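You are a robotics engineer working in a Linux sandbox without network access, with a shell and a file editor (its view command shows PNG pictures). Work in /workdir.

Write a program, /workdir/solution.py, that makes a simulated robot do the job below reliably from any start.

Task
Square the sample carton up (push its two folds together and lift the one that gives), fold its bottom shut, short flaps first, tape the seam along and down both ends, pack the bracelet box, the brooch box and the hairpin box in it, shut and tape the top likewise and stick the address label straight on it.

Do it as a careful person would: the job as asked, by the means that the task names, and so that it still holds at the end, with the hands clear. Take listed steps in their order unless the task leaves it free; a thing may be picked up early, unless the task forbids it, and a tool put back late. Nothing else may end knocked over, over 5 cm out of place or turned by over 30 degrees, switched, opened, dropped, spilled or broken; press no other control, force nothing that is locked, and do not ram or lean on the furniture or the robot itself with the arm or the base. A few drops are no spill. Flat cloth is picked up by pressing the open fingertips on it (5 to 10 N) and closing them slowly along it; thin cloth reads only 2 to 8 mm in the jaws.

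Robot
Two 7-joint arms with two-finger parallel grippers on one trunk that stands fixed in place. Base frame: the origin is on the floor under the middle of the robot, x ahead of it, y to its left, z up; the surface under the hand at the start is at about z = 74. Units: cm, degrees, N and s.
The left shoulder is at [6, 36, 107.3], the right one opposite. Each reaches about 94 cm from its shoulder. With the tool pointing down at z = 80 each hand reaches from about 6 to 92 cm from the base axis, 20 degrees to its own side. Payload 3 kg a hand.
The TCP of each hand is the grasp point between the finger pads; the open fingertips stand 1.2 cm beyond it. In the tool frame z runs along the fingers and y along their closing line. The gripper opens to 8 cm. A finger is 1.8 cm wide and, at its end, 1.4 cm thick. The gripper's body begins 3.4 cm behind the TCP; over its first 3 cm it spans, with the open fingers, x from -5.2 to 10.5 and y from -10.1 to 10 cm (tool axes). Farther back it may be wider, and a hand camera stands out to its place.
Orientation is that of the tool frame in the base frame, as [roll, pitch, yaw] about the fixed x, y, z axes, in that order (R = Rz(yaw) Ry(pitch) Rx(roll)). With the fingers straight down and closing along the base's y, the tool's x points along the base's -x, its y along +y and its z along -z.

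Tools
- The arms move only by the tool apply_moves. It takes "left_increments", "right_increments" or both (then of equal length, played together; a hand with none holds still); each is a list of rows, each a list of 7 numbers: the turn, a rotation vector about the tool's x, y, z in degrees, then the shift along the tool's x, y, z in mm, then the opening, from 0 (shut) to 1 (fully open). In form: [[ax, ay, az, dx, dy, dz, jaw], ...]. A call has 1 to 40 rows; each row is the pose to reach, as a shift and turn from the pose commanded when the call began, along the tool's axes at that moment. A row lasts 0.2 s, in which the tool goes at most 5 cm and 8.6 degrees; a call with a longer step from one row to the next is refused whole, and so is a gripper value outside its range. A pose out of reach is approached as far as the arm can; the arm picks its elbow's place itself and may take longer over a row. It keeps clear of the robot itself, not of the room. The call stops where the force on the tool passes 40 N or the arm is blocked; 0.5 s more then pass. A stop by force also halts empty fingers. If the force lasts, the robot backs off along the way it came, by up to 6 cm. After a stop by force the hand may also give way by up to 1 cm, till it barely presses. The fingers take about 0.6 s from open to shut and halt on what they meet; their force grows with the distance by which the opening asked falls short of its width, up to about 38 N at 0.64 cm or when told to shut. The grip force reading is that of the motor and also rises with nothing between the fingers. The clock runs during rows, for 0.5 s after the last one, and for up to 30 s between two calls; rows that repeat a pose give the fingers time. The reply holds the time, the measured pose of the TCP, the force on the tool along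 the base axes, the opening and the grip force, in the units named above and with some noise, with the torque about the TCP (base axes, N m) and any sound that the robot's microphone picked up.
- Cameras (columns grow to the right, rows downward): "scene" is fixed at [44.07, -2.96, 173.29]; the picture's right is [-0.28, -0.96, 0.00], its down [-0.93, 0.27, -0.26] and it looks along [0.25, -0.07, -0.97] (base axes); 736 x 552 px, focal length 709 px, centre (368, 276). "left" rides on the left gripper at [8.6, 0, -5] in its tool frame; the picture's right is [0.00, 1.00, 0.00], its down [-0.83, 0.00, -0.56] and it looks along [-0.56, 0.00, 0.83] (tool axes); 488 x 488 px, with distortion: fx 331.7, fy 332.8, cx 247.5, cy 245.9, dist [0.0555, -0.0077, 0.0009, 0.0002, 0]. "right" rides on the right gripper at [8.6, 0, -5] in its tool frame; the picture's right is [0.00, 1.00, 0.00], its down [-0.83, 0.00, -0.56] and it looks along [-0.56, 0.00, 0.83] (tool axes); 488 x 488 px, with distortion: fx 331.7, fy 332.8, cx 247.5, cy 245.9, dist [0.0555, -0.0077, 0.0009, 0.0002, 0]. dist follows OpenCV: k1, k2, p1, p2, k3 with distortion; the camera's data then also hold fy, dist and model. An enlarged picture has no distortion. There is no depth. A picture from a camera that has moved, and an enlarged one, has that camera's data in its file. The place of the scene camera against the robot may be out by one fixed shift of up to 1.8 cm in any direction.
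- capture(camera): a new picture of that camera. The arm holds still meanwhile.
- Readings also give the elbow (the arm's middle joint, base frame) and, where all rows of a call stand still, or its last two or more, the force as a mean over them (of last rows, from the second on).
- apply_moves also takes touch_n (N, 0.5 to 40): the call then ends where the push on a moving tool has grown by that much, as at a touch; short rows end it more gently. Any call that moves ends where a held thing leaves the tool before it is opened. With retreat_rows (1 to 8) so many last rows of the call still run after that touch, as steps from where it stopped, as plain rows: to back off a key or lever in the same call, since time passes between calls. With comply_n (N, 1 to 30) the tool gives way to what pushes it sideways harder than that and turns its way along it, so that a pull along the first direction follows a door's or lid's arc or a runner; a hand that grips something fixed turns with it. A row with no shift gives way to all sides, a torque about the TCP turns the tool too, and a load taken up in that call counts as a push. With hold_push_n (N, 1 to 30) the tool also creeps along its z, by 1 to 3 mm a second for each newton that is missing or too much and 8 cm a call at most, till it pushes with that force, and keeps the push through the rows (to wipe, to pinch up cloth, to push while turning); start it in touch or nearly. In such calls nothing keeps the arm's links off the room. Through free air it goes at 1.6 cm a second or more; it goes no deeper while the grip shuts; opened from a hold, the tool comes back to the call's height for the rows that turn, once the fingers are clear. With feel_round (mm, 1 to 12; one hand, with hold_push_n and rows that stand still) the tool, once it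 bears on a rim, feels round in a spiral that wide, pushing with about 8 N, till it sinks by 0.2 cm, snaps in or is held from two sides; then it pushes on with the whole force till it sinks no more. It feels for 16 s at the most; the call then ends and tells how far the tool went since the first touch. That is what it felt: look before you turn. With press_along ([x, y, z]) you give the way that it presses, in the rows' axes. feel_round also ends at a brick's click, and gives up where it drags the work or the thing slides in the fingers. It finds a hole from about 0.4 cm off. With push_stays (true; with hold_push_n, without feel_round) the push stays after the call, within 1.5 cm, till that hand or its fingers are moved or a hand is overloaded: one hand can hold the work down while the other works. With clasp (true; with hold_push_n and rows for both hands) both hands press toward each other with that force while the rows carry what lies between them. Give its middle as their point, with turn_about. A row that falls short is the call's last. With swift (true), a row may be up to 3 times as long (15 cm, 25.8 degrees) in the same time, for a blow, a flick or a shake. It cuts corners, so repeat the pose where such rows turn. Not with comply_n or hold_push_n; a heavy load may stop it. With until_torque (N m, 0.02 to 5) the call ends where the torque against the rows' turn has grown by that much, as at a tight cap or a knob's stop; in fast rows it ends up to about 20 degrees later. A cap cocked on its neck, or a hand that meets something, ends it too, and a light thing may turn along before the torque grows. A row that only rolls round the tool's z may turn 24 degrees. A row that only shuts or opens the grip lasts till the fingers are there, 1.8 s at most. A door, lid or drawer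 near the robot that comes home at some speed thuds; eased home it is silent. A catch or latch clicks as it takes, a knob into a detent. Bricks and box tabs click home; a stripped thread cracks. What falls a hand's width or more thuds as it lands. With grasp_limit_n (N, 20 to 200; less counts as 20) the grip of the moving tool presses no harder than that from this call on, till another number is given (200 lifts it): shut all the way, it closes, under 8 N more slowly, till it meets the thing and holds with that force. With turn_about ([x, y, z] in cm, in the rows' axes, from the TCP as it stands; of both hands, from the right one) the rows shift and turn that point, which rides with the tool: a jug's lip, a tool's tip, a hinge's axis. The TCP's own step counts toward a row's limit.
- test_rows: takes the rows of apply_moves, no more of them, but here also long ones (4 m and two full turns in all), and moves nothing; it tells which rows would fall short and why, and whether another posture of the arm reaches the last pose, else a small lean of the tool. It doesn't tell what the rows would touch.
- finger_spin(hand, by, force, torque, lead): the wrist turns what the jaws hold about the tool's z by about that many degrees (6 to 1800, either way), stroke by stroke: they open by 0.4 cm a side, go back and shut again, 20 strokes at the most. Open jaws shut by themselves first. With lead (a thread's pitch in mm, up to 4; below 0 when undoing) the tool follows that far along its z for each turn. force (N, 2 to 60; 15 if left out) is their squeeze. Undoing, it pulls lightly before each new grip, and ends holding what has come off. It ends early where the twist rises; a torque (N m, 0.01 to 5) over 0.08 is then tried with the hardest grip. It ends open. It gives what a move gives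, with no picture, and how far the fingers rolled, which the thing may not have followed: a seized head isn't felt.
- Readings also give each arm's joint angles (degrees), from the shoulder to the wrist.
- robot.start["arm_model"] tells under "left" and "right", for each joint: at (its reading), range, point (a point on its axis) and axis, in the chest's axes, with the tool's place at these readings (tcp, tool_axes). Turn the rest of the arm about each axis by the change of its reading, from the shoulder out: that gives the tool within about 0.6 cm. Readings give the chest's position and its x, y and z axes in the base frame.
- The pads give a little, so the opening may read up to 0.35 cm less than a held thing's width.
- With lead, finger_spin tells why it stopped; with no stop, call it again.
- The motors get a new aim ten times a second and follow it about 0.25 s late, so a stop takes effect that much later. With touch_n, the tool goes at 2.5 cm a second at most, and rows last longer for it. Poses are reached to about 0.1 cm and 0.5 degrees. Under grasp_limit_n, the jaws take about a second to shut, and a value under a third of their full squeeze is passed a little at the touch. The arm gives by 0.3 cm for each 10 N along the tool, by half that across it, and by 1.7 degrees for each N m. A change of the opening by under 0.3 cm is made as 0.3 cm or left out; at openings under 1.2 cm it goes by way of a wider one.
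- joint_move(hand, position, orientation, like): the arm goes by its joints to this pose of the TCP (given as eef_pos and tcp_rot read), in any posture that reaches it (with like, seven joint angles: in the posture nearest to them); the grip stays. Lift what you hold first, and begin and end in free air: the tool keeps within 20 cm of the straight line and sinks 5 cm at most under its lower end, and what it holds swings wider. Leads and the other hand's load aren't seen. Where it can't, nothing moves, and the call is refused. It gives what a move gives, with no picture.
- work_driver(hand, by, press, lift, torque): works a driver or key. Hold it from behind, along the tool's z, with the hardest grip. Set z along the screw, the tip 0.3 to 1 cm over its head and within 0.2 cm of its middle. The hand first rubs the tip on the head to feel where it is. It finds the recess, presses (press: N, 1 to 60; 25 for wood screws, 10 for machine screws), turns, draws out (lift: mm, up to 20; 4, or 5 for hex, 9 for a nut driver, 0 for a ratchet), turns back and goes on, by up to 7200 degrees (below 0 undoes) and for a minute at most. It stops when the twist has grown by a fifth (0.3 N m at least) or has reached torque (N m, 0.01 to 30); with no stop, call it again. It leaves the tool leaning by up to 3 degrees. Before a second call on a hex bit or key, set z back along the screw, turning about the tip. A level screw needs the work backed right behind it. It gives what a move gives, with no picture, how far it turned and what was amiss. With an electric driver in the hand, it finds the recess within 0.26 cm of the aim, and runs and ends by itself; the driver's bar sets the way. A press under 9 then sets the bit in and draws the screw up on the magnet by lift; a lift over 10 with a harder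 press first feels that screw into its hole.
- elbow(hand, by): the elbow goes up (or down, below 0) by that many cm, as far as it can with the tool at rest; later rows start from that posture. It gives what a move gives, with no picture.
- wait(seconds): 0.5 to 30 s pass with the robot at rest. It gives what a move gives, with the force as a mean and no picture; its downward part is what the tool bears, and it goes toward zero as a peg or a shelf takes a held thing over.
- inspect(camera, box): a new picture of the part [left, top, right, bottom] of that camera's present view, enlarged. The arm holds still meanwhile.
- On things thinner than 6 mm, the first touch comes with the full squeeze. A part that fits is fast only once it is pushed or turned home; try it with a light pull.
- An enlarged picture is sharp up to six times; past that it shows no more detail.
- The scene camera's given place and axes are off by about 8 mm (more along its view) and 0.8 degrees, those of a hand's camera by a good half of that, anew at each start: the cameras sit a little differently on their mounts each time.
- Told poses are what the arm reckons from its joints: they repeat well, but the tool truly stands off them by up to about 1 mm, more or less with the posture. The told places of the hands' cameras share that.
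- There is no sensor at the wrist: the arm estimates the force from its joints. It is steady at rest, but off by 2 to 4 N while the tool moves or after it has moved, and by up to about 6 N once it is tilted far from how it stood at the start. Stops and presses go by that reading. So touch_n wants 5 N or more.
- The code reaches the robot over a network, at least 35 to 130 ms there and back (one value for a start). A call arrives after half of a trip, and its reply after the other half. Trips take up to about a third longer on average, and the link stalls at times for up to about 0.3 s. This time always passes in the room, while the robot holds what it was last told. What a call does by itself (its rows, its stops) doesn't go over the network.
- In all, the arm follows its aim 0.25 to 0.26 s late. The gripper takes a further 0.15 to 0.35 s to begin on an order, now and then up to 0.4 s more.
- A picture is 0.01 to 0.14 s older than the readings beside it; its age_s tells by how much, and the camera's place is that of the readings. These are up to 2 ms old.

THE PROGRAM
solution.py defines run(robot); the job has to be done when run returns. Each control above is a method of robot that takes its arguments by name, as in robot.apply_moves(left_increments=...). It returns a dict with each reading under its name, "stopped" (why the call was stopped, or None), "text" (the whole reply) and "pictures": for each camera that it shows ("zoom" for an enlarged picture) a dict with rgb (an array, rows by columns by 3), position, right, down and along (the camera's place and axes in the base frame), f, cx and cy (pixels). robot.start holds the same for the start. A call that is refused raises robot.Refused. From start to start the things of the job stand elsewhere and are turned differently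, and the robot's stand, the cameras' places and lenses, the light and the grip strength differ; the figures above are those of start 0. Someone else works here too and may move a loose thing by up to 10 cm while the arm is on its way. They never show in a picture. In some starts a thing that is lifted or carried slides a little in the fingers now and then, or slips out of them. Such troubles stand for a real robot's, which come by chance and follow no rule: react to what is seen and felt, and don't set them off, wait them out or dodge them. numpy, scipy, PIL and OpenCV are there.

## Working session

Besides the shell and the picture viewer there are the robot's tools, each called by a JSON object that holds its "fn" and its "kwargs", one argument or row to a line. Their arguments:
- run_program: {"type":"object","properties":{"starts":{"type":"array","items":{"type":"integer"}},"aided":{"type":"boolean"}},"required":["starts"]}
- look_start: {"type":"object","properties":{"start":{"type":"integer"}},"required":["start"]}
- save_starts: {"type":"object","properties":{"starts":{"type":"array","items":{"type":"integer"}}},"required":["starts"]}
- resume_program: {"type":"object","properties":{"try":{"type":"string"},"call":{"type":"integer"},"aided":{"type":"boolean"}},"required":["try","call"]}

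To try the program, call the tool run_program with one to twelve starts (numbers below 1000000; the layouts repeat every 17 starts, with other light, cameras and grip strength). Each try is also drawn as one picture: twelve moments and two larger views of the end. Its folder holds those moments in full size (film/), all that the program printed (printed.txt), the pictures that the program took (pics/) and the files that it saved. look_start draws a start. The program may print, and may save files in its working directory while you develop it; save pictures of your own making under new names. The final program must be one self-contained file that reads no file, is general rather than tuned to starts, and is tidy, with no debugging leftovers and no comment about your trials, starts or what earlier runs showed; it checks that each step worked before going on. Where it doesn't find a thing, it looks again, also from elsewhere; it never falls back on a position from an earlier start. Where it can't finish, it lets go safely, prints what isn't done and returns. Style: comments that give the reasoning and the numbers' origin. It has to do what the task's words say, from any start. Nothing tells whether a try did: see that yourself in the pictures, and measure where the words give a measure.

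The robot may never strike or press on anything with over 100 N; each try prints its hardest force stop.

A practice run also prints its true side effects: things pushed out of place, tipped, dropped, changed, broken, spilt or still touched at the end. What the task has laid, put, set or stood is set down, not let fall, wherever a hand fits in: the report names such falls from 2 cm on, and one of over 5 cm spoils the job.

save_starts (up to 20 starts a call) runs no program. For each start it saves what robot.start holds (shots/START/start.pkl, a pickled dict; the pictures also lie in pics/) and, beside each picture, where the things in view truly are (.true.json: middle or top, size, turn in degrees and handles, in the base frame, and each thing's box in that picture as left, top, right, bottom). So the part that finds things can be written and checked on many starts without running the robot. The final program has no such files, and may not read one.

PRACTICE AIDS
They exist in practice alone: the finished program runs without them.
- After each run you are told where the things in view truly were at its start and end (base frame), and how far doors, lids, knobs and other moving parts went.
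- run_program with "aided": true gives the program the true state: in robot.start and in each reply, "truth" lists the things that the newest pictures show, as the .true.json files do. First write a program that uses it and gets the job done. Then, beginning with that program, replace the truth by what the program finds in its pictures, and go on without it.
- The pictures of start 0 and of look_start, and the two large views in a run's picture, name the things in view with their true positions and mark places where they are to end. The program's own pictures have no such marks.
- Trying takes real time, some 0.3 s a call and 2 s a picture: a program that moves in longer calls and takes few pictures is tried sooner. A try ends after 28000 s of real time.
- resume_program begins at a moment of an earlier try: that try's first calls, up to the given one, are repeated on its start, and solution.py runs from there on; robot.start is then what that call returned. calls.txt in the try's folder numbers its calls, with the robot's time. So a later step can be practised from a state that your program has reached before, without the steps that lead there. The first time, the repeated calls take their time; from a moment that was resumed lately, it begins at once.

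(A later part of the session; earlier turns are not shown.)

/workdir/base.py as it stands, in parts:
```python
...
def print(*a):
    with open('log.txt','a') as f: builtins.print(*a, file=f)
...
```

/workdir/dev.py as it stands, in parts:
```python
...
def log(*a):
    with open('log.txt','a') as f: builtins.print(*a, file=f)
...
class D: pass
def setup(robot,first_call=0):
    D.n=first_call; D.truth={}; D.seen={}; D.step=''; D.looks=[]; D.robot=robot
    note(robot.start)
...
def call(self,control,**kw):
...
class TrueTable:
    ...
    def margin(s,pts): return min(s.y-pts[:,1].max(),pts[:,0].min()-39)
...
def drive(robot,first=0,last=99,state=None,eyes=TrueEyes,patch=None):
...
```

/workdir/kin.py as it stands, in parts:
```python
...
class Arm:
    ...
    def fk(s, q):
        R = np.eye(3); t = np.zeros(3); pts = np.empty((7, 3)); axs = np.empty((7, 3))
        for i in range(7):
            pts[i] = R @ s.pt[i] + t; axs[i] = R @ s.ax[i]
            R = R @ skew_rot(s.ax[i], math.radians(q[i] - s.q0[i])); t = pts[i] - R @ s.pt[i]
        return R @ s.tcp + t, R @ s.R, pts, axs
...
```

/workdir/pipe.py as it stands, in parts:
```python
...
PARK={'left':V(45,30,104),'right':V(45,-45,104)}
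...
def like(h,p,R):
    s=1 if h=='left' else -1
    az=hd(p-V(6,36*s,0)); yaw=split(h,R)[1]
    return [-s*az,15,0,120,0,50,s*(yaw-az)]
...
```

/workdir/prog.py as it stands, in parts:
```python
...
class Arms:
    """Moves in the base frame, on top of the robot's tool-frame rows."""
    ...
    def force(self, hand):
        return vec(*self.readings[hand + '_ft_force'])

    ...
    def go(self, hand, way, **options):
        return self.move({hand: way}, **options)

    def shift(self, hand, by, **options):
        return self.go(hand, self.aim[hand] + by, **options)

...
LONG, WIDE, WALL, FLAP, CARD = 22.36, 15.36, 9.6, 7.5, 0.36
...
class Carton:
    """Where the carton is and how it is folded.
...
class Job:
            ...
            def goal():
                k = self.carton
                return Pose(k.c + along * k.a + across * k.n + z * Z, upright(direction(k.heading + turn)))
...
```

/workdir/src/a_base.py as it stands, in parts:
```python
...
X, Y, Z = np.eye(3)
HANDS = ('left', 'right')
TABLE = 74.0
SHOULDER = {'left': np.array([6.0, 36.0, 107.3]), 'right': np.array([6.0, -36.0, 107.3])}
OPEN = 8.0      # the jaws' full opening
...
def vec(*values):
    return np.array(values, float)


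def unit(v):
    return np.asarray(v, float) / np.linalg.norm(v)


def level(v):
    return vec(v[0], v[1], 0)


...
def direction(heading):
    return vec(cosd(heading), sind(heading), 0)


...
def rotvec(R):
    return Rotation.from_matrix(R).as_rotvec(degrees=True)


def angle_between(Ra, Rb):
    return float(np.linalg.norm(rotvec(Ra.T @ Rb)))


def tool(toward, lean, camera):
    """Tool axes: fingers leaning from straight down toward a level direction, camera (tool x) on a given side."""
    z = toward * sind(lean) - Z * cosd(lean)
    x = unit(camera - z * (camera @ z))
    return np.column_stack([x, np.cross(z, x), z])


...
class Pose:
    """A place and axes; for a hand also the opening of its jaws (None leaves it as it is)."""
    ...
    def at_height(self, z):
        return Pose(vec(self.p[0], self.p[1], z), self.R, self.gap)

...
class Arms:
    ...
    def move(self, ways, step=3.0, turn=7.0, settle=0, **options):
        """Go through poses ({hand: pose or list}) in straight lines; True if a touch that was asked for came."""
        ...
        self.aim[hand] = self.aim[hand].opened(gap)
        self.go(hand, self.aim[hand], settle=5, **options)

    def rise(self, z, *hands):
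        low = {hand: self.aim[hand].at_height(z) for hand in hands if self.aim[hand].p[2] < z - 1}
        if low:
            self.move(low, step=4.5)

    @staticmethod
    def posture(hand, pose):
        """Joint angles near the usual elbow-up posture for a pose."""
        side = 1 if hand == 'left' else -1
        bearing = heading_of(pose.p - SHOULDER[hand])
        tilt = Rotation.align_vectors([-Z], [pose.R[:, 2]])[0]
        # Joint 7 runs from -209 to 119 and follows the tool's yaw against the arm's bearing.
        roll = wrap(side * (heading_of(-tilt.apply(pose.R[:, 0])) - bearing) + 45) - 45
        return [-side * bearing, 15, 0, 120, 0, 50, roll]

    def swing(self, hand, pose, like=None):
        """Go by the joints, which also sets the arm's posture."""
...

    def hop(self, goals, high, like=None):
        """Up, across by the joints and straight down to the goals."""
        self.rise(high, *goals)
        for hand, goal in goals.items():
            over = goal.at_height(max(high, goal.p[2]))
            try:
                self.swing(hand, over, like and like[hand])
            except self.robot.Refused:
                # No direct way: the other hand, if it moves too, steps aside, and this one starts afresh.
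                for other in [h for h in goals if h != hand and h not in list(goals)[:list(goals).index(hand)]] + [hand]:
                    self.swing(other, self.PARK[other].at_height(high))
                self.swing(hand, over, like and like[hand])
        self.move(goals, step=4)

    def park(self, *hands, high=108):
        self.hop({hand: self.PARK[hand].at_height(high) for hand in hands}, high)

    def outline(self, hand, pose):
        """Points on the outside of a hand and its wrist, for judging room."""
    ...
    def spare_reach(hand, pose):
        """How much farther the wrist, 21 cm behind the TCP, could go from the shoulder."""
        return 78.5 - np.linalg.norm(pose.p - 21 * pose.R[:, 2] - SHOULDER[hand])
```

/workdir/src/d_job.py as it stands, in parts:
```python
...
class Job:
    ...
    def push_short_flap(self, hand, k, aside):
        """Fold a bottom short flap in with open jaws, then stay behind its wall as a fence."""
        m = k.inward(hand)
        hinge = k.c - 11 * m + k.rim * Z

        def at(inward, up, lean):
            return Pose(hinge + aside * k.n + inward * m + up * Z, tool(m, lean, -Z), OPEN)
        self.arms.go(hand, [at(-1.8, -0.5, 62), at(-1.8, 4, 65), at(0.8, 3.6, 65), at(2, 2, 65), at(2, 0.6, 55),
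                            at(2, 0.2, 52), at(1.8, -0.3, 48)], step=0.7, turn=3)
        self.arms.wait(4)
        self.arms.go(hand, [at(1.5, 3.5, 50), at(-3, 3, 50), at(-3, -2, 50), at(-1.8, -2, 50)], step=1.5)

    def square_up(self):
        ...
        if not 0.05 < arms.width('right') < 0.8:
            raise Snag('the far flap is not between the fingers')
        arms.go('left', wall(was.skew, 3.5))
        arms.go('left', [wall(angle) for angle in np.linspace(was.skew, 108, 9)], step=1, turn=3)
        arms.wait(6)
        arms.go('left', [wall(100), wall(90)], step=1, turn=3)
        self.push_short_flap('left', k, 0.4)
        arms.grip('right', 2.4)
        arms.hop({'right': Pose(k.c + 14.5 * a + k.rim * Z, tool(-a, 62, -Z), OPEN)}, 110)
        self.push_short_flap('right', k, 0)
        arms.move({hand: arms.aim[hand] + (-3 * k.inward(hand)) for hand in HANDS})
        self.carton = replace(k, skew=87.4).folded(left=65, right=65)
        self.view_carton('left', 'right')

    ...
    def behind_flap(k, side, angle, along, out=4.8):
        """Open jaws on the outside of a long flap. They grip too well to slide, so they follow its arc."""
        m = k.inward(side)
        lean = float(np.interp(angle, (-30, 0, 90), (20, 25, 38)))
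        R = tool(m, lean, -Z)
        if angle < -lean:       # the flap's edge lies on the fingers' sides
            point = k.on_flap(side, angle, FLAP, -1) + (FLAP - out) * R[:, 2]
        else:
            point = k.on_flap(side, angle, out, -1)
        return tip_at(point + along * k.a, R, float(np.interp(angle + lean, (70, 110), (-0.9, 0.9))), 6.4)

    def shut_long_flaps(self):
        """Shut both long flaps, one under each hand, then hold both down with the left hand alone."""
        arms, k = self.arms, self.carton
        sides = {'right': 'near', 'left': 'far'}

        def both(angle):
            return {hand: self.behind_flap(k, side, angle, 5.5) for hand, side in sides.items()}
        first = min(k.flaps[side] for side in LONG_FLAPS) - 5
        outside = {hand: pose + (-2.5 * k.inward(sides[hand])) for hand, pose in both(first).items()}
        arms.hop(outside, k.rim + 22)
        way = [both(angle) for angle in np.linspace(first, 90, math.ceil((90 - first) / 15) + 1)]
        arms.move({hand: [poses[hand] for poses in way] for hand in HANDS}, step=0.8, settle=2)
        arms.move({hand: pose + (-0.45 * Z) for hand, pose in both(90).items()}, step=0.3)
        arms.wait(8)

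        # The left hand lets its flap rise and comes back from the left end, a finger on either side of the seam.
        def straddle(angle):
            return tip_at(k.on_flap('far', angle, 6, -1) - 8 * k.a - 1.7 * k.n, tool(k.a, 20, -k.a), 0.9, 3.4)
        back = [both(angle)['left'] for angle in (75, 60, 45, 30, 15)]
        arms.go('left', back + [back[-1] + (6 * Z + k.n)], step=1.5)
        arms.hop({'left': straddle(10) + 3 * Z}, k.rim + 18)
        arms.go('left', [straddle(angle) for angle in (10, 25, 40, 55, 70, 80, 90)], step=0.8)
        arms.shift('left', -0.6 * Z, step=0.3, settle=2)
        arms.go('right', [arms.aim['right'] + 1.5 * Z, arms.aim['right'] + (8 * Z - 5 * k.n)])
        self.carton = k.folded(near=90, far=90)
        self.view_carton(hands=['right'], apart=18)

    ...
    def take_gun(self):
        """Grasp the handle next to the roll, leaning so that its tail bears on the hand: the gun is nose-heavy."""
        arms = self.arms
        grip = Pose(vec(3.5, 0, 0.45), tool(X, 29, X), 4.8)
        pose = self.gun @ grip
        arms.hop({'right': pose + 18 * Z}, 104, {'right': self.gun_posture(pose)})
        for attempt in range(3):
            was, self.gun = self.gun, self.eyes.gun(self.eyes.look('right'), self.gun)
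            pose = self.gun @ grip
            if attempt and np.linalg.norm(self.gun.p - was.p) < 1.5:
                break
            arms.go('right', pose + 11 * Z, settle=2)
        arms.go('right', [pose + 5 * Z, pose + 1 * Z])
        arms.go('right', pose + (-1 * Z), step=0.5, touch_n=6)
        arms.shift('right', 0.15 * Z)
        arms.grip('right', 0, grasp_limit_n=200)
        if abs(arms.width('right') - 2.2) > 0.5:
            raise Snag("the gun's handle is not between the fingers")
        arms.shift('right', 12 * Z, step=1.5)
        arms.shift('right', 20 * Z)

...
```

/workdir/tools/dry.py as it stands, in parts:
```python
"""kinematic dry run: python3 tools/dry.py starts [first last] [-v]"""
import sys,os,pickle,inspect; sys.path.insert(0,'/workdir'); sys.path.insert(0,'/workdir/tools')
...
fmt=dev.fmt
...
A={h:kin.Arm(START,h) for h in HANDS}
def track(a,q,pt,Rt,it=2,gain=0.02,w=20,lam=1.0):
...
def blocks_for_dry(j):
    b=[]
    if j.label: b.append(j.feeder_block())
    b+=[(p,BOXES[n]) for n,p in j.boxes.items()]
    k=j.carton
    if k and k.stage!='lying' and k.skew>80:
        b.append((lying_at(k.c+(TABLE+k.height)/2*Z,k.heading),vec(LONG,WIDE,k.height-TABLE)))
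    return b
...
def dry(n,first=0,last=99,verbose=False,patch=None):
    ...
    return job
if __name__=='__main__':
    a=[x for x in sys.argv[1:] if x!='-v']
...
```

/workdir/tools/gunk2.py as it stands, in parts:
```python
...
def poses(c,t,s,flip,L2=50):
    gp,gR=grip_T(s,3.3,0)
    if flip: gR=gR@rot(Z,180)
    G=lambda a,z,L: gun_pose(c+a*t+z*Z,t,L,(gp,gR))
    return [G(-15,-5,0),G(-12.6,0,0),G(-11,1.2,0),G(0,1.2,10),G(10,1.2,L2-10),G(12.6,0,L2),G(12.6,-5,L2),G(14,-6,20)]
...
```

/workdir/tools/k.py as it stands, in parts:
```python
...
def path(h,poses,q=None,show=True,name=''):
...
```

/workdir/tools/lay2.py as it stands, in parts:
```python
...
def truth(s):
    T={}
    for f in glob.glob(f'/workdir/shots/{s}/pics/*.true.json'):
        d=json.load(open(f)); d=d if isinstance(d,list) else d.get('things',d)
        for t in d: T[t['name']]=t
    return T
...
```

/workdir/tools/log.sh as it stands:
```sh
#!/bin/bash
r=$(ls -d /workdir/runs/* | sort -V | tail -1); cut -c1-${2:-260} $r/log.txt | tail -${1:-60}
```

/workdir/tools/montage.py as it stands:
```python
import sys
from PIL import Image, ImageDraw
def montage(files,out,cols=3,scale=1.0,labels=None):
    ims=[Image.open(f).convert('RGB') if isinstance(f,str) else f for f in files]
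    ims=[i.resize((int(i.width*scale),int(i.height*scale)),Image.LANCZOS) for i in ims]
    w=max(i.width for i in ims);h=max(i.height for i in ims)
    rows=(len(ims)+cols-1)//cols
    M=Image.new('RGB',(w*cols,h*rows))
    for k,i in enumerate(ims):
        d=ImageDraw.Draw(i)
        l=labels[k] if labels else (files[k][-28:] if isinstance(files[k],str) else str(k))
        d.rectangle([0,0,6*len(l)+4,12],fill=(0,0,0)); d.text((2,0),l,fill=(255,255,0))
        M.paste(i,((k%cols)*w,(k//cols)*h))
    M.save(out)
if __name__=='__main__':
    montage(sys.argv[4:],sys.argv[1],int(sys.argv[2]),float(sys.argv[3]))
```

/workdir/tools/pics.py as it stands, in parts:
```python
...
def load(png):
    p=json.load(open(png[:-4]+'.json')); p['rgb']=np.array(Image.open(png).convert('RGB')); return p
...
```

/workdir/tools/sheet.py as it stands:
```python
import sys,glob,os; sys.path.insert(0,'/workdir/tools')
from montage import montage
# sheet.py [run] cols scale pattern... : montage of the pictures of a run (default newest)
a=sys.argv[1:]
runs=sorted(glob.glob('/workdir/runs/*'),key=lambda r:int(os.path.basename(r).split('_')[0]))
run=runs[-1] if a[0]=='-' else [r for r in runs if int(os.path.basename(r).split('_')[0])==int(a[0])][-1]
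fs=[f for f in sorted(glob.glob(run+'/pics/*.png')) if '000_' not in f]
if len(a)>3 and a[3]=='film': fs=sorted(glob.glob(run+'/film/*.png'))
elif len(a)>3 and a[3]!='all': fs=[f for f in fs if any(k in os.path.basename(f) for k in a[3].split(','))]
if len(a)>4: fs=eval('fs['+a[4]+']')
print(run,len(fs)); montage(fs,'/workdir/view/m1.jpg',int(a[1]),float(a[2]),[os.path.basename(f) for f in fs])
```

```bash
cd /workdir; python3 - <<'E'
import re
s=open('src/a_base.py').read()
old=s[s.index("    def rise(self"):s.index("    @staticmethod\n    def posture")]
new='''    def column(self, hand, pose, z):
        """The way straight up from a pose to height z, bent toward the shoulder where the reach ends."""
        way = []
        for height in np.linspace(pose.p[2], z, math.ceil((z - pose.p[2]) / 4) + 1)[1:]:
            pose = pose.at_height(height)
            while self.spare_reach(hand, pose) < -0.5:
                pose += unit(level(SHOULDER[hand] - pose.p)) / 2
            way.append(pose)
        return way

    def follow(self, ways, **options):
        """Move along ways of unequal length; a hand that is through waits at its end."""
        ways = {hand: way for hand, way in ways.items() if way}
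        if ways:
            count = max(map(len, ways.values()))
            self.move({hand: way + way[-1:] * (count - len(way)) for hand, way in ways.items()}, **options)

    def rise(self, z, *hands):
        self.follow({hand: self.column(hand, self.aim[hand], z) for hand in hands if self.aim[hand].p[2] < z - 1}, step=4.5)

'''
s=s.replace(old,new)
old=s[s.index("    def hop(self"):s.index("    def park(self")]
new='''    def hop(self, goals, high, like=None):
        """Up, across by the joints and straight down to the goals."""
        self.rise(high, *goals)
        ways = {hand: self.column(hand, goal, max(high, goal.p[2]))[::-1] + [goal] for hand, goal in goals.items()}
        # The hand whose goal lies clearer of the other hand goes first.
        order = sorted(goals, key=lambda hand: -np.linalg.norm(ways[hand][0].p - self.aim[OTHER[hand]].p))
        for hand in order:
            try:
                self.swing(hand, ways[hand][0], like and like[hand])
            except self.robot.Refused:
                # No direct way: a hand that is still to move steps aside, and this one starts afresh.
                for other in order[order.index(hand):][::-1]:
                    self.swing(other, self.PARK[other].at_height(high))
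                self.swing(hand, ways[hand][0], like and like[hand])
        self.follow({hand: way for hand, way in ways.items()
                     if len(way) > 1 or way[0].gap not in (None, self.aim[hand].gap)}, step=4.5)

'''
s=s.replace(old,new)
s=s.replace("HANDS = ('left', 'right')\n","HANDS = ('left', 'right')\nOTHER = {'left': 'right', 'right': 'left'}\n")
open('src/a_base.py','w').write(s)
s=open('tools/dry.py').read()
s=s.replace("(TABLE+k.height)/2*Z,k.heading),vec(LONG,WIDE,k.height-TABLE)","(TABLE+k.rim)/2*Z,k.heading),vec(LONG,WIDE,k.rim-TABLE)")
s=s.replace("if __name__","""def best_like(h,poses,n=5,tries=40):
    a=A[h]; rs=np.random.RandomState(1); out=[]
    for t in range(tries):
        q,e=track(a,rs.uniform(a.lo*0.7,a.hi*0.7),poses[0].p,poses[0].R,60,0.02)
        if e>0.3: continue
        q0=q.copy(); m=99; E=0; last=poses[0]; el=200; s6=99
        for g in poses[1:]:
            c=max(1,int(max(np.linalg.norm(g.p-last.p)/2,angle_between(g.R,last.R)/4))); rv=rotvec(last.R.T@g.R)
            for i in range(1,c+1):
                q,e=track(a,q,last.p+(g.p-last.p)*i/c,last.R@Rotation.from_rotvec(rv*i/c,degrees=True).as_matrix(),3); m=min(m,a.margin(q)); E=max(E,e); el=min(el,a.fk(q)[2][3][2])
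            last=g
        out.append((min(m,30)-10*E+0.1*el,m,E,el,q0,q))
    for o in sorted(out,key=lambda o:-o[0])[:n]: print(f'  m{o[1]:.0f} err{o[2]:.1f} elbow{o[3]:.0f}',fmt(o[4],0),'->',fmt(o[5],0))
if __name__""")
open('tools/dry.py','w').write(s)
E
grep -n "like\|jmove\|hop(" pipe.py | head -40
cat > /tmp/t.py <<'E'
import sys; sys.path.insert(0,'/workdir/tools')
from dry import *
for cy in (-10,-15):
    k=Carton(vec(55,cy,0),-60,'bottom up',90); a,n=k.a,k.n
    def wall(angle, off=0):
        along, normal = -direction(k.heading + angle), direction(k.heading + angle - 90)
        corner = k.c + 7.5 * n - 11 * a
        return Pose(corner + 7.2 * along - (1.8 + off) * normal + (k.rim - 2.2) * Z, tool(normal, 60, -Z), OPEN)
    m=a; hinge=k.c-11*m+k.rim*Z
    def at(inward, up, lean): return Pose(hinge + inward * m + up * Z, tool(m, lean, -Z), OPEN)
    print(cy); best_like('left',[wall(25,3.5).at_height(110),wall(25,3.5)]+[wall(x) for x in (25,45,65,85,108,90)]+[at(-1.8,4,65),at(2,2,65),at(1.8,-.3,48),at(-3,3,50),at(-3,-2,50),at(-4,20,50)])
E
python3 /tmp/t.py
```

```text
35:    b.jmove(h,PARK[h],DOWN,like=[0,0,0,135,0,50,0])
111:    ok(hop(b,top+15,**{hand:P(3.0,6,6)}))
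119:    ok(hop(b,top+15,**both(-4,5.5))); tr(b)
124:def like(h,p,R):
128:def hop(b,high,**goals):
133:        p=V(g[0][0],g[0][1],max(high,g[0][2])); ok(b.jmove(h,p,g[1],like(h,p,g[1])))
142:    b.jmove('right',p+12*Z,R,like=[-67,45,38,120,-90,10,-150])
150:    ok(b.jmove('right',p+22*Z,R,like=[-60,30,40,125,-40,10,-185]))
160:    ok(b.jmove('right',*s['right'][:2],like=[9,46,-8,94,56,88,32])); ok(b.jmove('left',*s['left'][:2],like=[16,24,16,136,144,41,8]))
181:    ok(hop(b,104,**both(0,5.5,25,2,4))); ok(b.move(**both(0,5.5,25,2)))
189:    ok(hop(b,100,**{h:(p+4*Z,R,min(1,(w+2.4)/8))})); ok(b.go(h,p,step=1.5))
193:    ok(hop(b,100,**{h:(flat(p)+92*Z,R)})); tr(b,h)
202:    ok(hop(b,100,right=s['right'],left=s['left'])); tr(b,None)
212:    ok(hop(b,100,**both(-9,4,22))); ok(b.move(**both(-9,0.2,22)))
218:    ok(hop(b,top+16,**both(-4,6,32))); ok(b.move(**both(-3,4.7,32)))
232:    ok(hop(b,top+16,**both(th0,2.5,3))); ok(b.move(**both(th0,2.5))); ok(b.move(**both(th0),step=0.7))
239:    ok(hop(b,top+15,left=H(7)))
244:    ok(b.jmove('right',*G(-20,12,0),like=[-80,80,85,125,-115,16,33])); ok(b.go('right',*G(-17,1,0))); b.cap(); gt(b)
252:    p,R,_=H(6); ok(b.jmove('left',p+3*n,R,like=[-20,60,50,80,20,90,-110]))
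269:    ok(hop(b,top+16,**both(th0,out=1.5,up=4))); ok(b.move(**both(th0,out=1.5))); print(b.joints('left'),b.joints('right'))
277:    ok(hop(b,top+16,left=H(10,3))); print(b.joints('left'))
287:    ok(hop(b,max(108,pv[2]),**{h:(pv,Rv)})); return b.cap(h)
-10
  m5 err0.0 elbow110 [71 80 -107 108 111 158 -138] -> [145 45 -117 142 97 53 -88]
  m0 err2.9 elbow130 [48 13 -42 109 57 100 -132] -> [62 -18 -19 145 63 9 -77]
  m0 err3.4 elbow130 [40 12 -34 110 56 99 -131] -> [56 -18 -13 144 66 11 -79]
  m0 err5.7 elbow131 [-12 10 23 111 49 92 -127] -> [9 -19 30 142 81 24 -87]
  m0 err6.2 elbow130 [-26 12 37 111 46 90 -125] -> [-1 -22 39 142 83 27 -88]
-15
  m5 err0.0 elbow108 [75 83 -108 108 123 157 -127] -> [145 40 -111 137 97 46 -84]
  m0 err0.8 elbow103 [-109 -95 67 111 147 165 -113] -> [-39 -50 70 137 101 54 -83]
  m0 err2.0 elbow126 [73 26 -70 107 70 108 -133] -> [84 -14 -35 141 55 3 -68]
  m0 err2.0 elbow126 [73 26 -69 107 70 108 -133] -> [83 -14 -35 141 55 4 -68]
  m0 err2.2 elbow126 [72 25 -67 107 69 107 -133] -> [83 -14 -34 141 56 4 -68]
```

```bash
cd /workdir; cat > /tmp/t.py <<'E'
import sys; sys.path.insert(0,'/workdir/tools')
from dry import *
for cx,cy,L,L2 in ((55,-10,45,60),(55,-15,45,60),(55,-15,45,64),(55,-10,45,64)):
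    k=Carton(vec(cx,cy,0),-60,'bottom up',90); a,n=k.a,k.n
    def wall(angle, off=0):
        along, normal = -direction(k.heading + angle), direction(k.heading + angle - 90)
        corner = k.c + 7.5 * n - 11 * a
        return Pose(corner + 7.2 * along - (1.8 + off) * normal + (k.rim - 2.2) * Z, tool(normal, L, -Z), OPEN)
    m=a; hinge=k.c-11*m+k.rim*Z
    def at(inward, up, lean): return Pose(hinge + inward * m + up * Z, tool(m, lean, -Z), OPEN)
    print(cx,cy,L,L2); best_like('left',[wall(25,3.5).at_height(110),wall(25,3.5)]+[wall(x) for x in (25,45,65,85,108,90)]+[at(-1.8,4,50),at(0.8,3.6,L2),at(2,2,L2),at(1.8,-.3,48),at(-3,3,50),at(-3,-2,50),at(-4,20,50)],4,60)
E
python3 /tmp/t.py; grep -h "q\[\|joints" runs/032*/log.txt | cut -c1-200 | head -20
```

```text
55 -10 45 60
  m25 err0.0 elbow130 [81 16 -75 111 52 95 -131] -> [73 -20 -30 146 54 6 -71]
  m22 err0.0 elbow131 [76 12 -67 111 49 92 -129] -> [72 -20 -28 146 55 6 -72]
  m21 err0.0 elbow131 [71 10 -62 111 48 90 -128] -> [71 -20 -27 146 56 7 -72]
  m13 err0.0 elbow132 [52 6 -41 112 44 88 -126] -> [61 -18 -18 145 63 10 -77]
55 -15 45 60
  m24 err0.0 elbow129 [83 20 -74 108 58 95 -129] -> [85 -14 -36 141 54 3 -67]
  m24 err0.0 elbow129 [83 20 -73 108 57 94 -129] -> [84 -14 -36 141 54 3 -67]
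  m24 err0.0 elbow129 [80 17 -69 108 55 93 -128] -> [83 -14 -35 141 55 4 -68]
  m24 err0.0 elbow128 [86 25 -78 108 61 98 -130] -> [86 -15 -37 141 53 3 -66]
55 -15 45 64
  m19 err0.0 elbow129 [80 17 -69 108 55 93 -128] -> [83 -14 -35 141 55 4 -68]
  m19 err0.0 elbow129 [83 20 -73 108 57 94 -129] -> [84 -14 -36 141 54 3 -67]
  m19 err0.0 elbow129 [83 20 -74 108 58 95 -129] -> [84 -14 -36 141 54 3 -67]
  m18 err0.0 elbow131 [67 11 -53 109 50 88 -125] -> [76 -13 -28 140 60 5 -72]
55 -10 45 64
  m22 err0.0 elbow130 [81 16 -75 111 52 95 -131] -> [73 -20 -30 146 54 6 -71]
  m22 err0.0 elbow131 [76 12 -67 111 49 92 -129] -> [72 -20 -28 146 55 6 -72]
  m21 err0.0 elbow131 [71 10 -62 111 48 90 -128] -> [71 -20 -27 146 56 7 -73]
  m13 err0.0 elbow132 [52 6 -41 112 44 88 -126] -> [61 -18 -18 145 63 10 -77]
```

```bash
cd /workdir; python3 - <<'E'
s=open('src/d_job.py').read()
s=s.replace("""tool(normal, 60, -Z), OPEN)
        arms.hop({'left': wall(was.skew, 3.5).at_height(110), 'right': pinch + (5 * Z + 2 * a)}, 112)
""","""tool(normal, 45, -Z), OPEN)
        # With its elbow turned in, the left arm's wrist stays clear of its limits all through the swing.
        arms.hop({'left': wall(was.skew, 3.5).at_height(108), 'right': pinch + (5 * Z + 2 * a)}, 110,
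                 {'left': [80, 17, -70, 110, 53, 94, -129]})
""")
s=s.replace("[at(-1.8, -0.5, 62), at(-1.8, 4, 65), at(0.8, 3.6, 65), at(2, 2, 65), at(2, 0.6, 55),","[at(-1.8, -0.5, 48), at(-1.8, 4, 52), at(0.8, 3.6, 62), at(2, 2, 63), at(2, 0.6, 55),")
s=s.replace("tool(-a, 62, -Z), OPEN)}, 110)","tool(-a, 48, -Z), OPEN)}, 110)")
s=s.replace("(70, 110), (-0.9, 0.9))), 6.4)","(70, 110), (-0.9, 0.9))), OPEN)")
s=s.replace("""            return {hand: self.behind_flap(k, side, angle, 5.5) for hand, side in sides.items()}""",
"""            return {'right': self.behind_flap(k, 'near', angle, 5.5), 'left': self.behind_flap(k, 'far', angle, 0)}""")
s=s.replace("arms.hop(outside, k.rim + 22)","arms.hop(outside, k.rim + 18)")
open('src/d_job.py','w').write(s)
s=open('src/a_base.py').read()
s=s.replace("like and like[hand]","like and like.get(hand)")
open('src/a_base.py','w').write(s)
E
python3 tools/dry.py 4
```

```text
start 4
  ! crease_short_flaps:726 a L [49 -1 89] err0.0 m44 apart3 low2 q[40 17 -0 129 6 27 53]
  ! crease_short_flaps:726 a R [61 -21 89] err0.0 m52 apart3 low2 q[13 19 2 122 11 42 -36]
  ! spread_long_flaps:744 j R [51 -13 107] err0.0 m27 apart-3 low26 q[27 -17 -0 147 3 26 -5]
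  ! view_carton:412 j R [62 -22 107] err0.0 m61 apart-2 low28 q[14 4 -0 113 0 63 -106]
  ! pack:564 a L [54 -13 81] err0.0 m54 apart19 low1 q[46 45 0 92 -0 43 -0]
  ! pack:565 a L [54 -13 81] err0.0 m54 apart20 low1 q[46 45 0 92 -0 43 -0]
  ! pack:564 a L [56 -7 81] err0.0 m22 apart23 low1 q[37 40 4 102 -5 39 -186]
  ! pack:565 a L [56 -7 81] err0.0 m23 apart23 low1 q[35 40 6 102 -6 39 -185]
  ! pack:564 a L [56 -10 81] err0.0 m47 apart20 low1 q[44 43 -2 95 2 42 71]
  ! pack:565 a L [56 -10 81] err0.0 m48 apart21 low1 q[45 43 -3 95 3 42 71]
  ! crease_short_flaps:726 a L [49 -1 82] err0.0 m45 apart3 low2 q[41 26 -0 128 9 19 51]
  ! crease_short_flaps:726 a R [61 -21 82] err0.0 m53 apart3 low2 q[11 28 4 121 11 33 -37]
  ! shut_long_flaps:773 a R [42 -25 83] err0.1 m3 apart29 low10 q[33 -13 -13 171 17 2 -28]
  ! shut_long_flaps:775 a R [55 -17 85] err0.0 m3 apart4 low4 q[157 -31 -133 148 22 -30 -41]
  ! shut_long_flaps:776 a R [55 -17 85] err0.0 m2 apart4 low3 q[157 -32 -133 148 23 -31 -42]
  ! shut_long_flaps:787 a R [51 -19 93] err0.0 m4 apart2 low5 q[155 -29 -131 149 24 -29 -42]
```

{"fn": "run_program", "kwargs": {
  "starts": [4],
  "aided": true
}}

```text
start 4: the program ran to its end; ended at 326 s after 153 calls; force stops 1, the hardest at 40 N; side effects: sample carton back bottom is still touched; sample carton front bottom is still touched; sample gun is still touched; picture: runs/067_start4/film.png
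truly, at the start (base frame, cm): sample carton middle [66.5, -14.0, 74.2], turned -93.0 degrees; bracelet box middle [68.0, 6.8, 75.6], turned 150.0 degrees; sample carton inside top [62.3, -13.8, 81.8], turned -93.0 degrees; brooch box middle [51.8, 11.8, 75.8], turned -61.0 degrees; hairpin box middle [51.0, 26.4, 75.5], turned 151.0 degrees; address label middle [78.5, 17.6, 81.5], turned -98.0 degrees; sample carton back bottom flap middle [57.1, -28.5, 75.1], turned to 0.0 degrees (shut 90.0, open 0.0); sample carton front bottom flap middle [57.9, -13.5, 74.2], turned to 0.0 degrees (shut 90.0, open 0.0); sample carton left bottom flap middle [58.5, -10.1, 74.8], turned to 0.0 degrees (shut 90.0, open 0.0); sample carton back wall middle [65.7, -29.0, 75.1], turned to 178.0 degrees (shut 90.0, open 0.0); sample carton left wall middle [66.7, -10.5, 74.8], turned to 2.0 degrees (shut 90.0, open 0.0); sample carton back top flap middle [74.3, -29.5, 75.1], turned to 0.0 degrees (shut 90.0, open 0.0); label feeder middle [81.0, 17.2, 77.7], turned -98.0 degrees; sample carton front top flap middle [75.2, -14.5, 74.2], turned to 0.0 degrees (shut 90.0, open 0.0); sample carton left top flap middle [75.0, -11.0, 74.8], turned to 0.0 degrees (shut 90.0, open 0.0); blue tape gun middle [68.7, -51.2, 76.9], turned 13.0 degrees
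truly, at the end (base frame, cm): sample carton middle [48.3, -14.7, 86.4], turned -58.0 degrees; bracelet box middle [62.0, 20.0, 75.6], turned 90.0 degrees; sample carton inside top [54.8, -10.6, 90.6], turned -58.0 degrees; brooch box middle [62.0, 32.0, 75.8], turned 0.0 degrees; hairpin box middle [51.0, 26.4, 75.5], turned 151.0 degrees; address label middle [78.5, 17.6, 81.5], turned -98.0 degrees; sample carton left bottom flap middle [50.9, -4.7, 90.4], turned to 95.9 degrees (shut 90.0, open 0.0); sample carton left wall middle [49.0, -1.4, 86.4], turned to 87.4 degrees (shut 90.0, open 0.0); sample carton front bottom flap middle [51.5, -12.7, 91.3], turned to 88.0 degrees (shut 90.0, open 0.0); blue tape gun middle [68.9, -51.1, 77.2], turned 14.0 degrees; sample carton back bottom flap middle [58.4, -9.2, 91.4], turned to 87.6 degrees (shut 90.0, open 0.0); sample carton back wall middle [61.6, -7.1, 86.4], turned to 92.6 degrees (shut 90.0, open 0.0); sample carton right bottom flap middle [59.0, -17.1, 90.3], turned to 98.3 degrees (shut 90.0, open 0.0); sample carton left top flap middle [49.0, -1.4, 78.2], turned to -1.0 degrees (shut 90.0, open 0.0); sample carton front top flap middle [48.4, -14.6, 77.8], turned to 2.4 degrees (shut 90.0, open 0.0); sample carton back top flap middle [61.6, -7.1, 77.8], turned to -0.2 degrees (shut 90.0, open 0.0)
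truly, parts that move: sample carton back bottom flap turns from 90 (shut) to 0 (open) degrees: 0 at the start, -6.7 to 90.5 on the way, 87.6 at the end; sample carton front bottom flap turns from 90 (shut) to 0 (open) degrees: 0 at the start, -0.5 to 90.5 on the way, 88 at the end; sample carton left bottom flap turns from 90 (shut) to 0 (open) degrees: 0 at the start, 0 to 144.5 on the way, 95.9 at the end; sample carton back wall turns from 90 (shut) to 0 (open) degrees: 178 at the start, 72.6 to 178 on the way, 92.6 at the end; sample carton left wall turns from 90 (shut) to 0 (open) degrees: 2 at the start, 2 to 107.4 on the way, 87.4 at the end; sample carton back top flap turns from 90 (shut) to 0 (open) degrees: 0 at the start, -1.1 to 0.9 on the way, -0.2 at the end; sample carton front top flap turns from 90 (shut) to 0 (open) degrees: 0 at the start, 0 to 3.1 on the way, 2.4 at the end; sample carton left top flap turns from 90 (shut) to 0 (open) degrees: 0 at the start, -1 to 0 on the way, -1 at the end
```

```bash
cd /workdir; cat > tools/brief.sh <<'E'
#!/bin/bash
# brief.sh run_glob [tail]
for r in $(ls -d /workdir/runs/$1* | sort -V); do echo "== $(basename $r)"; grep -v "^#" $r/log.txt | cut -c1-130 | tail -${2:-200}; done
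E
chmod +x tools/brief.sh; tools/brief.sh 067; tools/log.sh 16 200
```

```text
== 067_start4
STEP 0 find the things call 0
   gun [60.0 -54.9 76.6] 13.000000000000002
STEP 1 clear the workplace call 14
   box brooch [51.8 11.8 75.8] 29 off [0.0 0.0 0.0] tilt 0 
   box brooch [62.0 32.0 75.8] 90 off [0.0 0.0 0.0] tilt 0 
   box bracelet [68.0 6.8 75.6] -120 off [0.0 0.0 0.0] tilt 0 
   box bracelet [62.0 20.0 75.6] 180 off [0.0 0.0 0.0] tilt 0 
STEP 2 bring the flat carton within reach call 46
   carton lying c[66.1 -21.5] h-93.0 sk2 l0 r0 n0 f0 off [0.0 0.0] 0.0 z 74.2 tilt 0 
   carton lying c[57.6 -18.8] h-91.0 sk2 l0 r0 n0 f0 off [0.6 -0.0] -1.0 z 74.2 tilt 0 
STEP 3 open the carton call 55
   carton lying c[57.6 -18.8] h-91.0 sk2 l0 r0 n0 f0 off [0.0 0.0] 0.0 z 74.2 tilt 0 
   carton lying c[57.6 -18.5] h-91.0 sk22 l0 r0 n0 f0 off [0.0 -0.2] 0.0 z 74.2 tilt 0 
STEP 4 stand it bottom up call 75
   carton bottom up c[55.2 -2.7] h-60.0 sk26 l0 r-0 n0 f0 off [0.0 0.2] 0.0 z 86.4 tilt 90 
STEP 5 square it up call 91
   carton bottom up c[55.1 -10.7] h-57.0 sk87 l68 r91 n-0 f-1 off [0.2 0.1] 3.0 z 86.4 tilt 90 
STEP 6 fold the short bottom flaps call 116
   carton bottom up c[55.2 -10.8] h-59.0 sk87 l110 r111 n-0 f-1 off [0.0 -0.0] -2.0 z 86.4 tilt 90 
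STEP 7 fold the long bottom flaps call 129
   carton bottom up c[55.0 -10.9] h-58.0 sk87 l96 r98 n90 f90 off [-0.2 -0.2] 1.0 z 86.4 tilt 90 
STEP 8 tape the bottom call 145
   gun [60.0 -54.9 76.6] 13.000000000000002
   gun [60.0 -54.9 76.6] 13.000000000000002
FAIL 8 tape the bottom Snag('stopped in row 4 (right hand): the force on the tool passed its limit at 40 N (the readings are from 

#140 a L[51.2 -4.3 93.0] F[-1 2 6] w3.4 
#141 a L[51.2 -4.3 92.8] F[-2 3 12] w3.4 
#142 a R[51.2 -19.5 100.4] F[0 0 -2] w8.0 
#143 a R[51.2 -19.5 107.2] F[0 1 0] w8.0 
#144 j R[64.4 -26.2 107.2] F[1 1 0] w8.0 q[10 8 -1 108 0 64 -111] 
   carton bottom up c[55.0 -10.9] h-58.0 sk87 l96 r98 n90 f90 off [-0.2 -0.2] 1.0 z 86.4 tilt 90 
STEP 8 tape the bottom call 145
#146 j R[63.4 -54.1 104.0] F[0 2 -0] w8.0 q[-104 50 90 125 -58 39 -177] 
#147 a R[63.4 -54.1 95.1] F[-1 1 0] w4.8 
   gun [60.0 -54.9 76.6] 13.000000000000002
#149 a R[63.4 -54.1 88.1] F[-0 2 1] w4.8 
   gun [60.0 -54.9 76.6] 13.000000000000002
#151 a R[63.4 -54.1 78.0] F[-0 1 -0] w4.8 
#152 a R[63.4 -54.1 76.4] F[0 0 2] w4.8 in row 4 (right hand): the force on the tool passed its limit at 40 N (the readings are from after the
FAIL 8 tape the bottom Snag('stopped in row 4 (right hand): the force on the tool passed its limit at 40 N (the readings are from after the stop); the commanded pose is now the measured one')
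```

```bash
cd /workdir; sed -n 136,156p pipe.py; grep -n -A12 "def grip_T" pipe.py base.py | head -30; grep -n -B2 -A6 "as much as was asked" runs/058*/log.txt | cut -c1-220 | tail -24
```

```text
def gt(b):
    for k in b.seen:
        if 'tape' in k: print('  ',{a:v for a,v in b.truth[k].items() if a!='box'})
def take_gun(b,g=None):
    g=g or b.truth['blue tape gun']; G=rot(Z,g['yaw']); H=V(*g['centre'][:2],76.6)-G@V(9.3,1.7,0)
    grip=grip_T(29); p,R=H+G@grip[0],G@grip[1]
    b.jmove('right',p+12*Z,R,like=[-67,45,38,120,-90,10,-150])
    b.go('right',p+1*Z,jaw=0.6); b.go('right',p-1*Z,touch_n=6,step=0.5)
    b.by('right',0.15*Z)
    b.grip('right',0,hold=4)
    b.by('right',12*Z,step=1.5); b.by('right',20*Z)
def gun_back(b,g,slant=23.4):
    G=rot(Z,g['yaw']); H=V(*g['centre'][:2],76.6)-G@V(9.3,1.7,0)
    grip=grip_T(slant,3.3,0); p,R=H+G@grip[0],G@grip[1]
    ok(b.jmove('right',p+22*Z,R,like=[-60,30,40,125,-40,10,-185]))
    ok(b.go('right',p+1.5*Z)); b.go('right',p-1*Z,touch_n=5,step=0.4)
    b.grip('right',0.6,hold=3); ok(b.by('right',20*Z))
def flip(b,c,a,to,z0=83.0,sq=0.35):
    def tool(m,cc,roll,e,out=0):
        R=rot(np.cross(Z,m),e)@frame_zx(m,Z); k=0.9*np.sign(e)
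        p=-(11.36-sq+out)*m+k*Z-R@V(k,0,1.2); T=rot(a,roll)
base.py:152:def grip_T(s,gu=3.5,gw=0.45):
base.py-153-    zt=V(math.sin(math.radians(s)),0,-math.cos(math.radians(s))); xt=V(math.cos(math.radians(s)),0,math.sin(math.radians(s)))
base.py-154-    return V(gu,0,gw), frame_zx(zt,xt)
base.py-155-def gun_pose(roller,t,L,grip):
base.py-156-    w=np.cross(Z,t); G=rot(w,L)@np.column_stack([-Z,-t,w])
base.py-157-    return roller+G@(grip[0]-ROLLER), G@grip[1]
```

```bash
cd /workdir; for r in 058 039 028; do echo $r; grep -n "R\[6[0-9.]* -5[0-9.]* 7[0-9.]*\]\|asked\|limit" runs/${r}*/log.txt | cut -c1-240 | tail -5; done; python3 tools/sheet.py 67 3 1 right -3:
```

```text
058
039
29:#22 t196.9 R [65.1 -24.9 105.5] e1.0/2 F[1 -1 -5] w2.2/28 row 8 (right hand): the force on the tool changed by as much as was asked; the 
028
/workdir/runs/067_start4 3
```

View /workdir/view/m1.jpg

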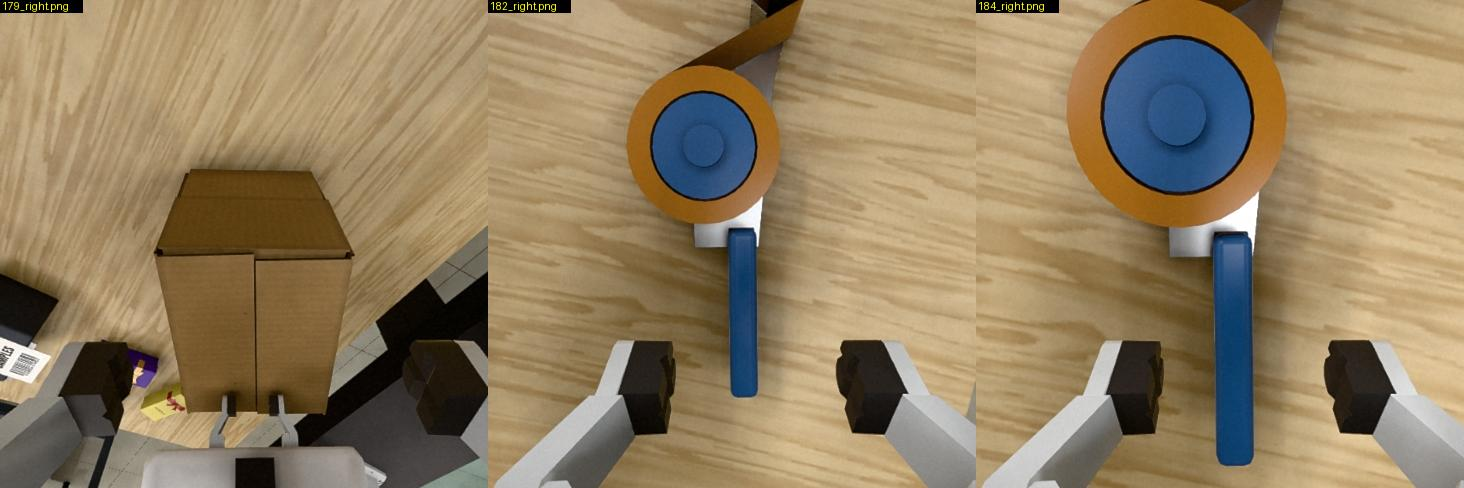

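```bash
cd /workdir; cat > solution.py <<'E'
import sys; sys.path.insert(0,'/workdir')
import dev
from dev import *
def run(robot):
    a=Arms(robot); dev.setup(robot,151)
    for i in range(9):
        a.shift('right',-0.2*Z,settle=3)
        if a.force('right')[2]>20: break
    a.call('capture',camera='scene'); a.call('capture',camera='right')
    log(D.truth['blue tape gun'])
E
```

```text
(no output)
```

{"fn": "resume_program", "kwargs": {
  "try": "067_start4",
  "call": 151,
  "aided": true
}}

```text
start 4: the program ran to its end; ended at 337 s after 11 calls; force stops 0; side effects: sample carton back bottom is still touched; sample carton front bottom is still touched; sample gun is still touched; picture: runs/068_start4/film.png
truly, at the start (base frame, cm): sample carton middle [66.5, -14.0, 74.2], turned -93.0 degrees; bracelet box middle [68.0, 6.8, 75.6], turned 150.0 degrees; sample carton inside top [62.3, -13.8, 81.8], turned -93.0 degrees; brooch box middle [51.8, 11.8, 75.8], turned -61.0 degrees; hairpin box middle [51.0, 26.4, 75.5], turned 151.0 degrees; address label middle [78.5, 17.6, 81.5], turned -98.0 degrees; sample carton back bottom flap middle [57.1, -28.5, 75.1], turned to 0.0 degrees (shut 90.0, open 0.0); sample carton front bottom flap middle [57.9, -13.5, 74.2], turned to 0.0 degrees (shut 90.0, open 0.0); sample carton left bottom flap middle [58.5, -10.1, 74.8], turned to 0.0 degrees (shut 90.0, open 0.0); sample carton back wall middle [65.7, -29.0, 75.1], turned to 178.0 degrees (shut 90.0, open 0.0); sample carton left wall middle [66.7, -10.5, 74.8], turned to 2.0 degrees (shut 90.0, open 0.0); sample carton back top flap middle [74.3, -29.5, 75.1], turned to 0.0 degrees (shut 90.0, open 0.0); label feeder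 middle [81.0, 17.2, 77.7], turned -98.0 degrees; sample carton front top flap middle [75.2, -14.5, 74.2], turned to 0.0 degrees (shut 90.0, open 0.0); sample carton left top flap middle [75.0, -11.0, 74.8], turned to 0.0 degrees (shut 90.0, open 0.0); blue tape gun middle [68.7, -51.2, 76.9], turned 13.0 degrees
truly, at the end (base frame, cm): sample carton middle [48.3, -14.7, 86.4], turned -58.0 degrees; bracelet box middle [62.0, 20.0, 75.6], turned 90.0 degrees; sample carton inside top [54.8, -10.6, 90.6], turned -58.0 degrees; brooch box middle [62.0, 32.0, 75.8], turned 0.0 degrees; hairpin box middle [51.0, 26.4, 75.5], turned 151.0 degrees; address label middle [78.5, 17.6, 81.5], turned -98.0 degrees; sample carton left bottom flap middle [50.9, -4.7, 90.4], turned to 95.7 degrees (shut 90.0, open 0.0); sample carton left wall middle [49.0, -1.4, 86.4], turned to 87.4 degrees (shut 90.0, open 0.0); sample carton front bottom flap middle [51.5, -12.7, 91.2], turned to 90.4 degrees (shut 90.0, open 0.0); blue tape gun middle [68.6, -51.2, 77.2], turned 14.0 degrees; sample carton back bottom flap middle [58.4, -9.2, 91.2], turned to 90.5 degrees (shut 90.0, open 0.0); sample carton back wall middle [61.6, -7.1, 86.4], turned to 92.6 degrees (shut 90.0, open 0.0); sample carton left top flap middle [49.0, -1.4, 78.2], turned to -0.9 degrees (shut 90.0, open 0.0); sample carton right bottom flap middle [59.0, -17.1, 90.3], turned to 98.3 degrees (shut 90.0, open 0.0); sample carton front top flap middle [48.4, -14.6, 77.8], turned to 2.3 degrees (shut 90.0, open 0.0); sample carton right wall middle [60.9, -20.4, 86.4], turned to 87.4 degrees (shut 90.0, open 0.0)
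truly, parts that move: sample carton back bottom flap turns from 90 (shut) to 0 (open) degrees: 0 at the start, -6.7 to 90.5 on the way, 90.5 at the end; sample carton front bottom flap turns from 90 (shut) to 0 (open) degrees: 0 at the start, -0.5 to 90.5 on the way, 90.4 at the end; sample carton left bottom flap turns from 90 (shut) to 0 (open) degrees: 0 at the start, 0 to 144.5 on the way, 95.7 at the end; sample carton back wall turns from 90 (shut) to 0 (open) degrees: 178 at the start, 72.6 to 178 on the way, 92.6 at the end; sample carton left wall turns from 90 (shut) to 0 (open) degrees: 2 at the start, 2 to 107.4 on the way, 87.4 at the end; sample carton back top flap turns from 90 (shut) to 0 (open) degrees: 0 at the start, -1.1 to 1 on the way, -0.2 at the end; sample carton front top flap turns from 90 (shut) to 0 (open) degrees: 0 at the start, 0 to 3.1 on the way, 2.3 at the end; sample carton left top flap turns from 90 (shut) to 0 (open) degrees: 0 at the start, -1 to 0 on the way, -0.9 at the end
```

```bash
cd /workdir; tools/log.sh 16 200
```

```text
#152 a R[63.4 -54.1 77.8] F[0 1 0] w4.8 
#153 a R[63.4 -54.1 77.6] F[-0 1 1] w4.8 
#154 a R[63.4 -54.1 77.5] F[-0 1 1] w4.8 
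#155 a R[63.4 -54.2 77.3] F[-0 1 2] w4.8 
#156 a R[63.4 -54.1 77.2] F[0 1 5] w4.8 
#157 a R[63.3 -54.1 77.0] F[-1 1 5] w4.8 
#158 a R[63.3 -54.1 76.8] F[-2 1 4] w4.8 
#159 a R[63.3 -54.2 76.6] F[-3 1 4] w4.8 
#160 a R[63.3 -54.2 76.4] F[-3 0 4] w4.8 
{'name': 'blue tape gun', 'centre': [68.6, -51.2, 77.2], 'size': [30.7, 12.5, 5.8], 'yaw': 14.0, 'tilt': 5, 'foot_top_z': [73.0, 81.3], 'handles': [[59.9, -55.0, 76.4]]}
```

```bash
cd /workdir; python3 - <<'E'
s=open('src/d_job.py').read()
s=s.replace("""        arms.go('right', [pose + 5 * Z, pose + 1 * Z])
        arms.go('right', pose + (-1 * Z), step=0.5, touch_n=6)
        arms.shift('right', 0.15 * Z)
""","""        arms.go('right', [pose + 5 * Z, pose + 1 * Z])
        arms.go('right', pose + (-0.3 * Z), step=0.3)
""")
open('src/d_job.py','w').write(s)
E
cat > tools/res.sh <<'E'
#!/bin/bash
# res.sh run step [last] [eyes]: write a resuming solution.py and tell the call
r=$(basename $(ls -d /workdir/runs/$1* | tail -1))
printf "import sys; sys.path.insert(0,'/workdir')\nimport dev\ndef run(robot): dev.drive(robot,first=$2,last=${3:-99},state='$r'${4:+,eyes=dev.$4})\n" > /workdir/solution.py
echo $r $(python3 -c "
import sys,pickle; sys.path.insert(0,'/workdir'); import prog
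print(pickle.load(open('/workdir/runs/$r/state$2.pk','rb'))['n'])")
E
cat > tools/full.sh <<'E'
#!/bin/bash
printf "import sys; sys.path.insert(0,'/workdir')\nimport dev\ndef run(robot): dev.drive(robot,last=${1:-99}${2:+,eyes=dev.$2})\n" > /workdir/solution.py
E
chmod +x tools/*.sh; tools/res.sh 067 8
```

```text
067_start4 145
```

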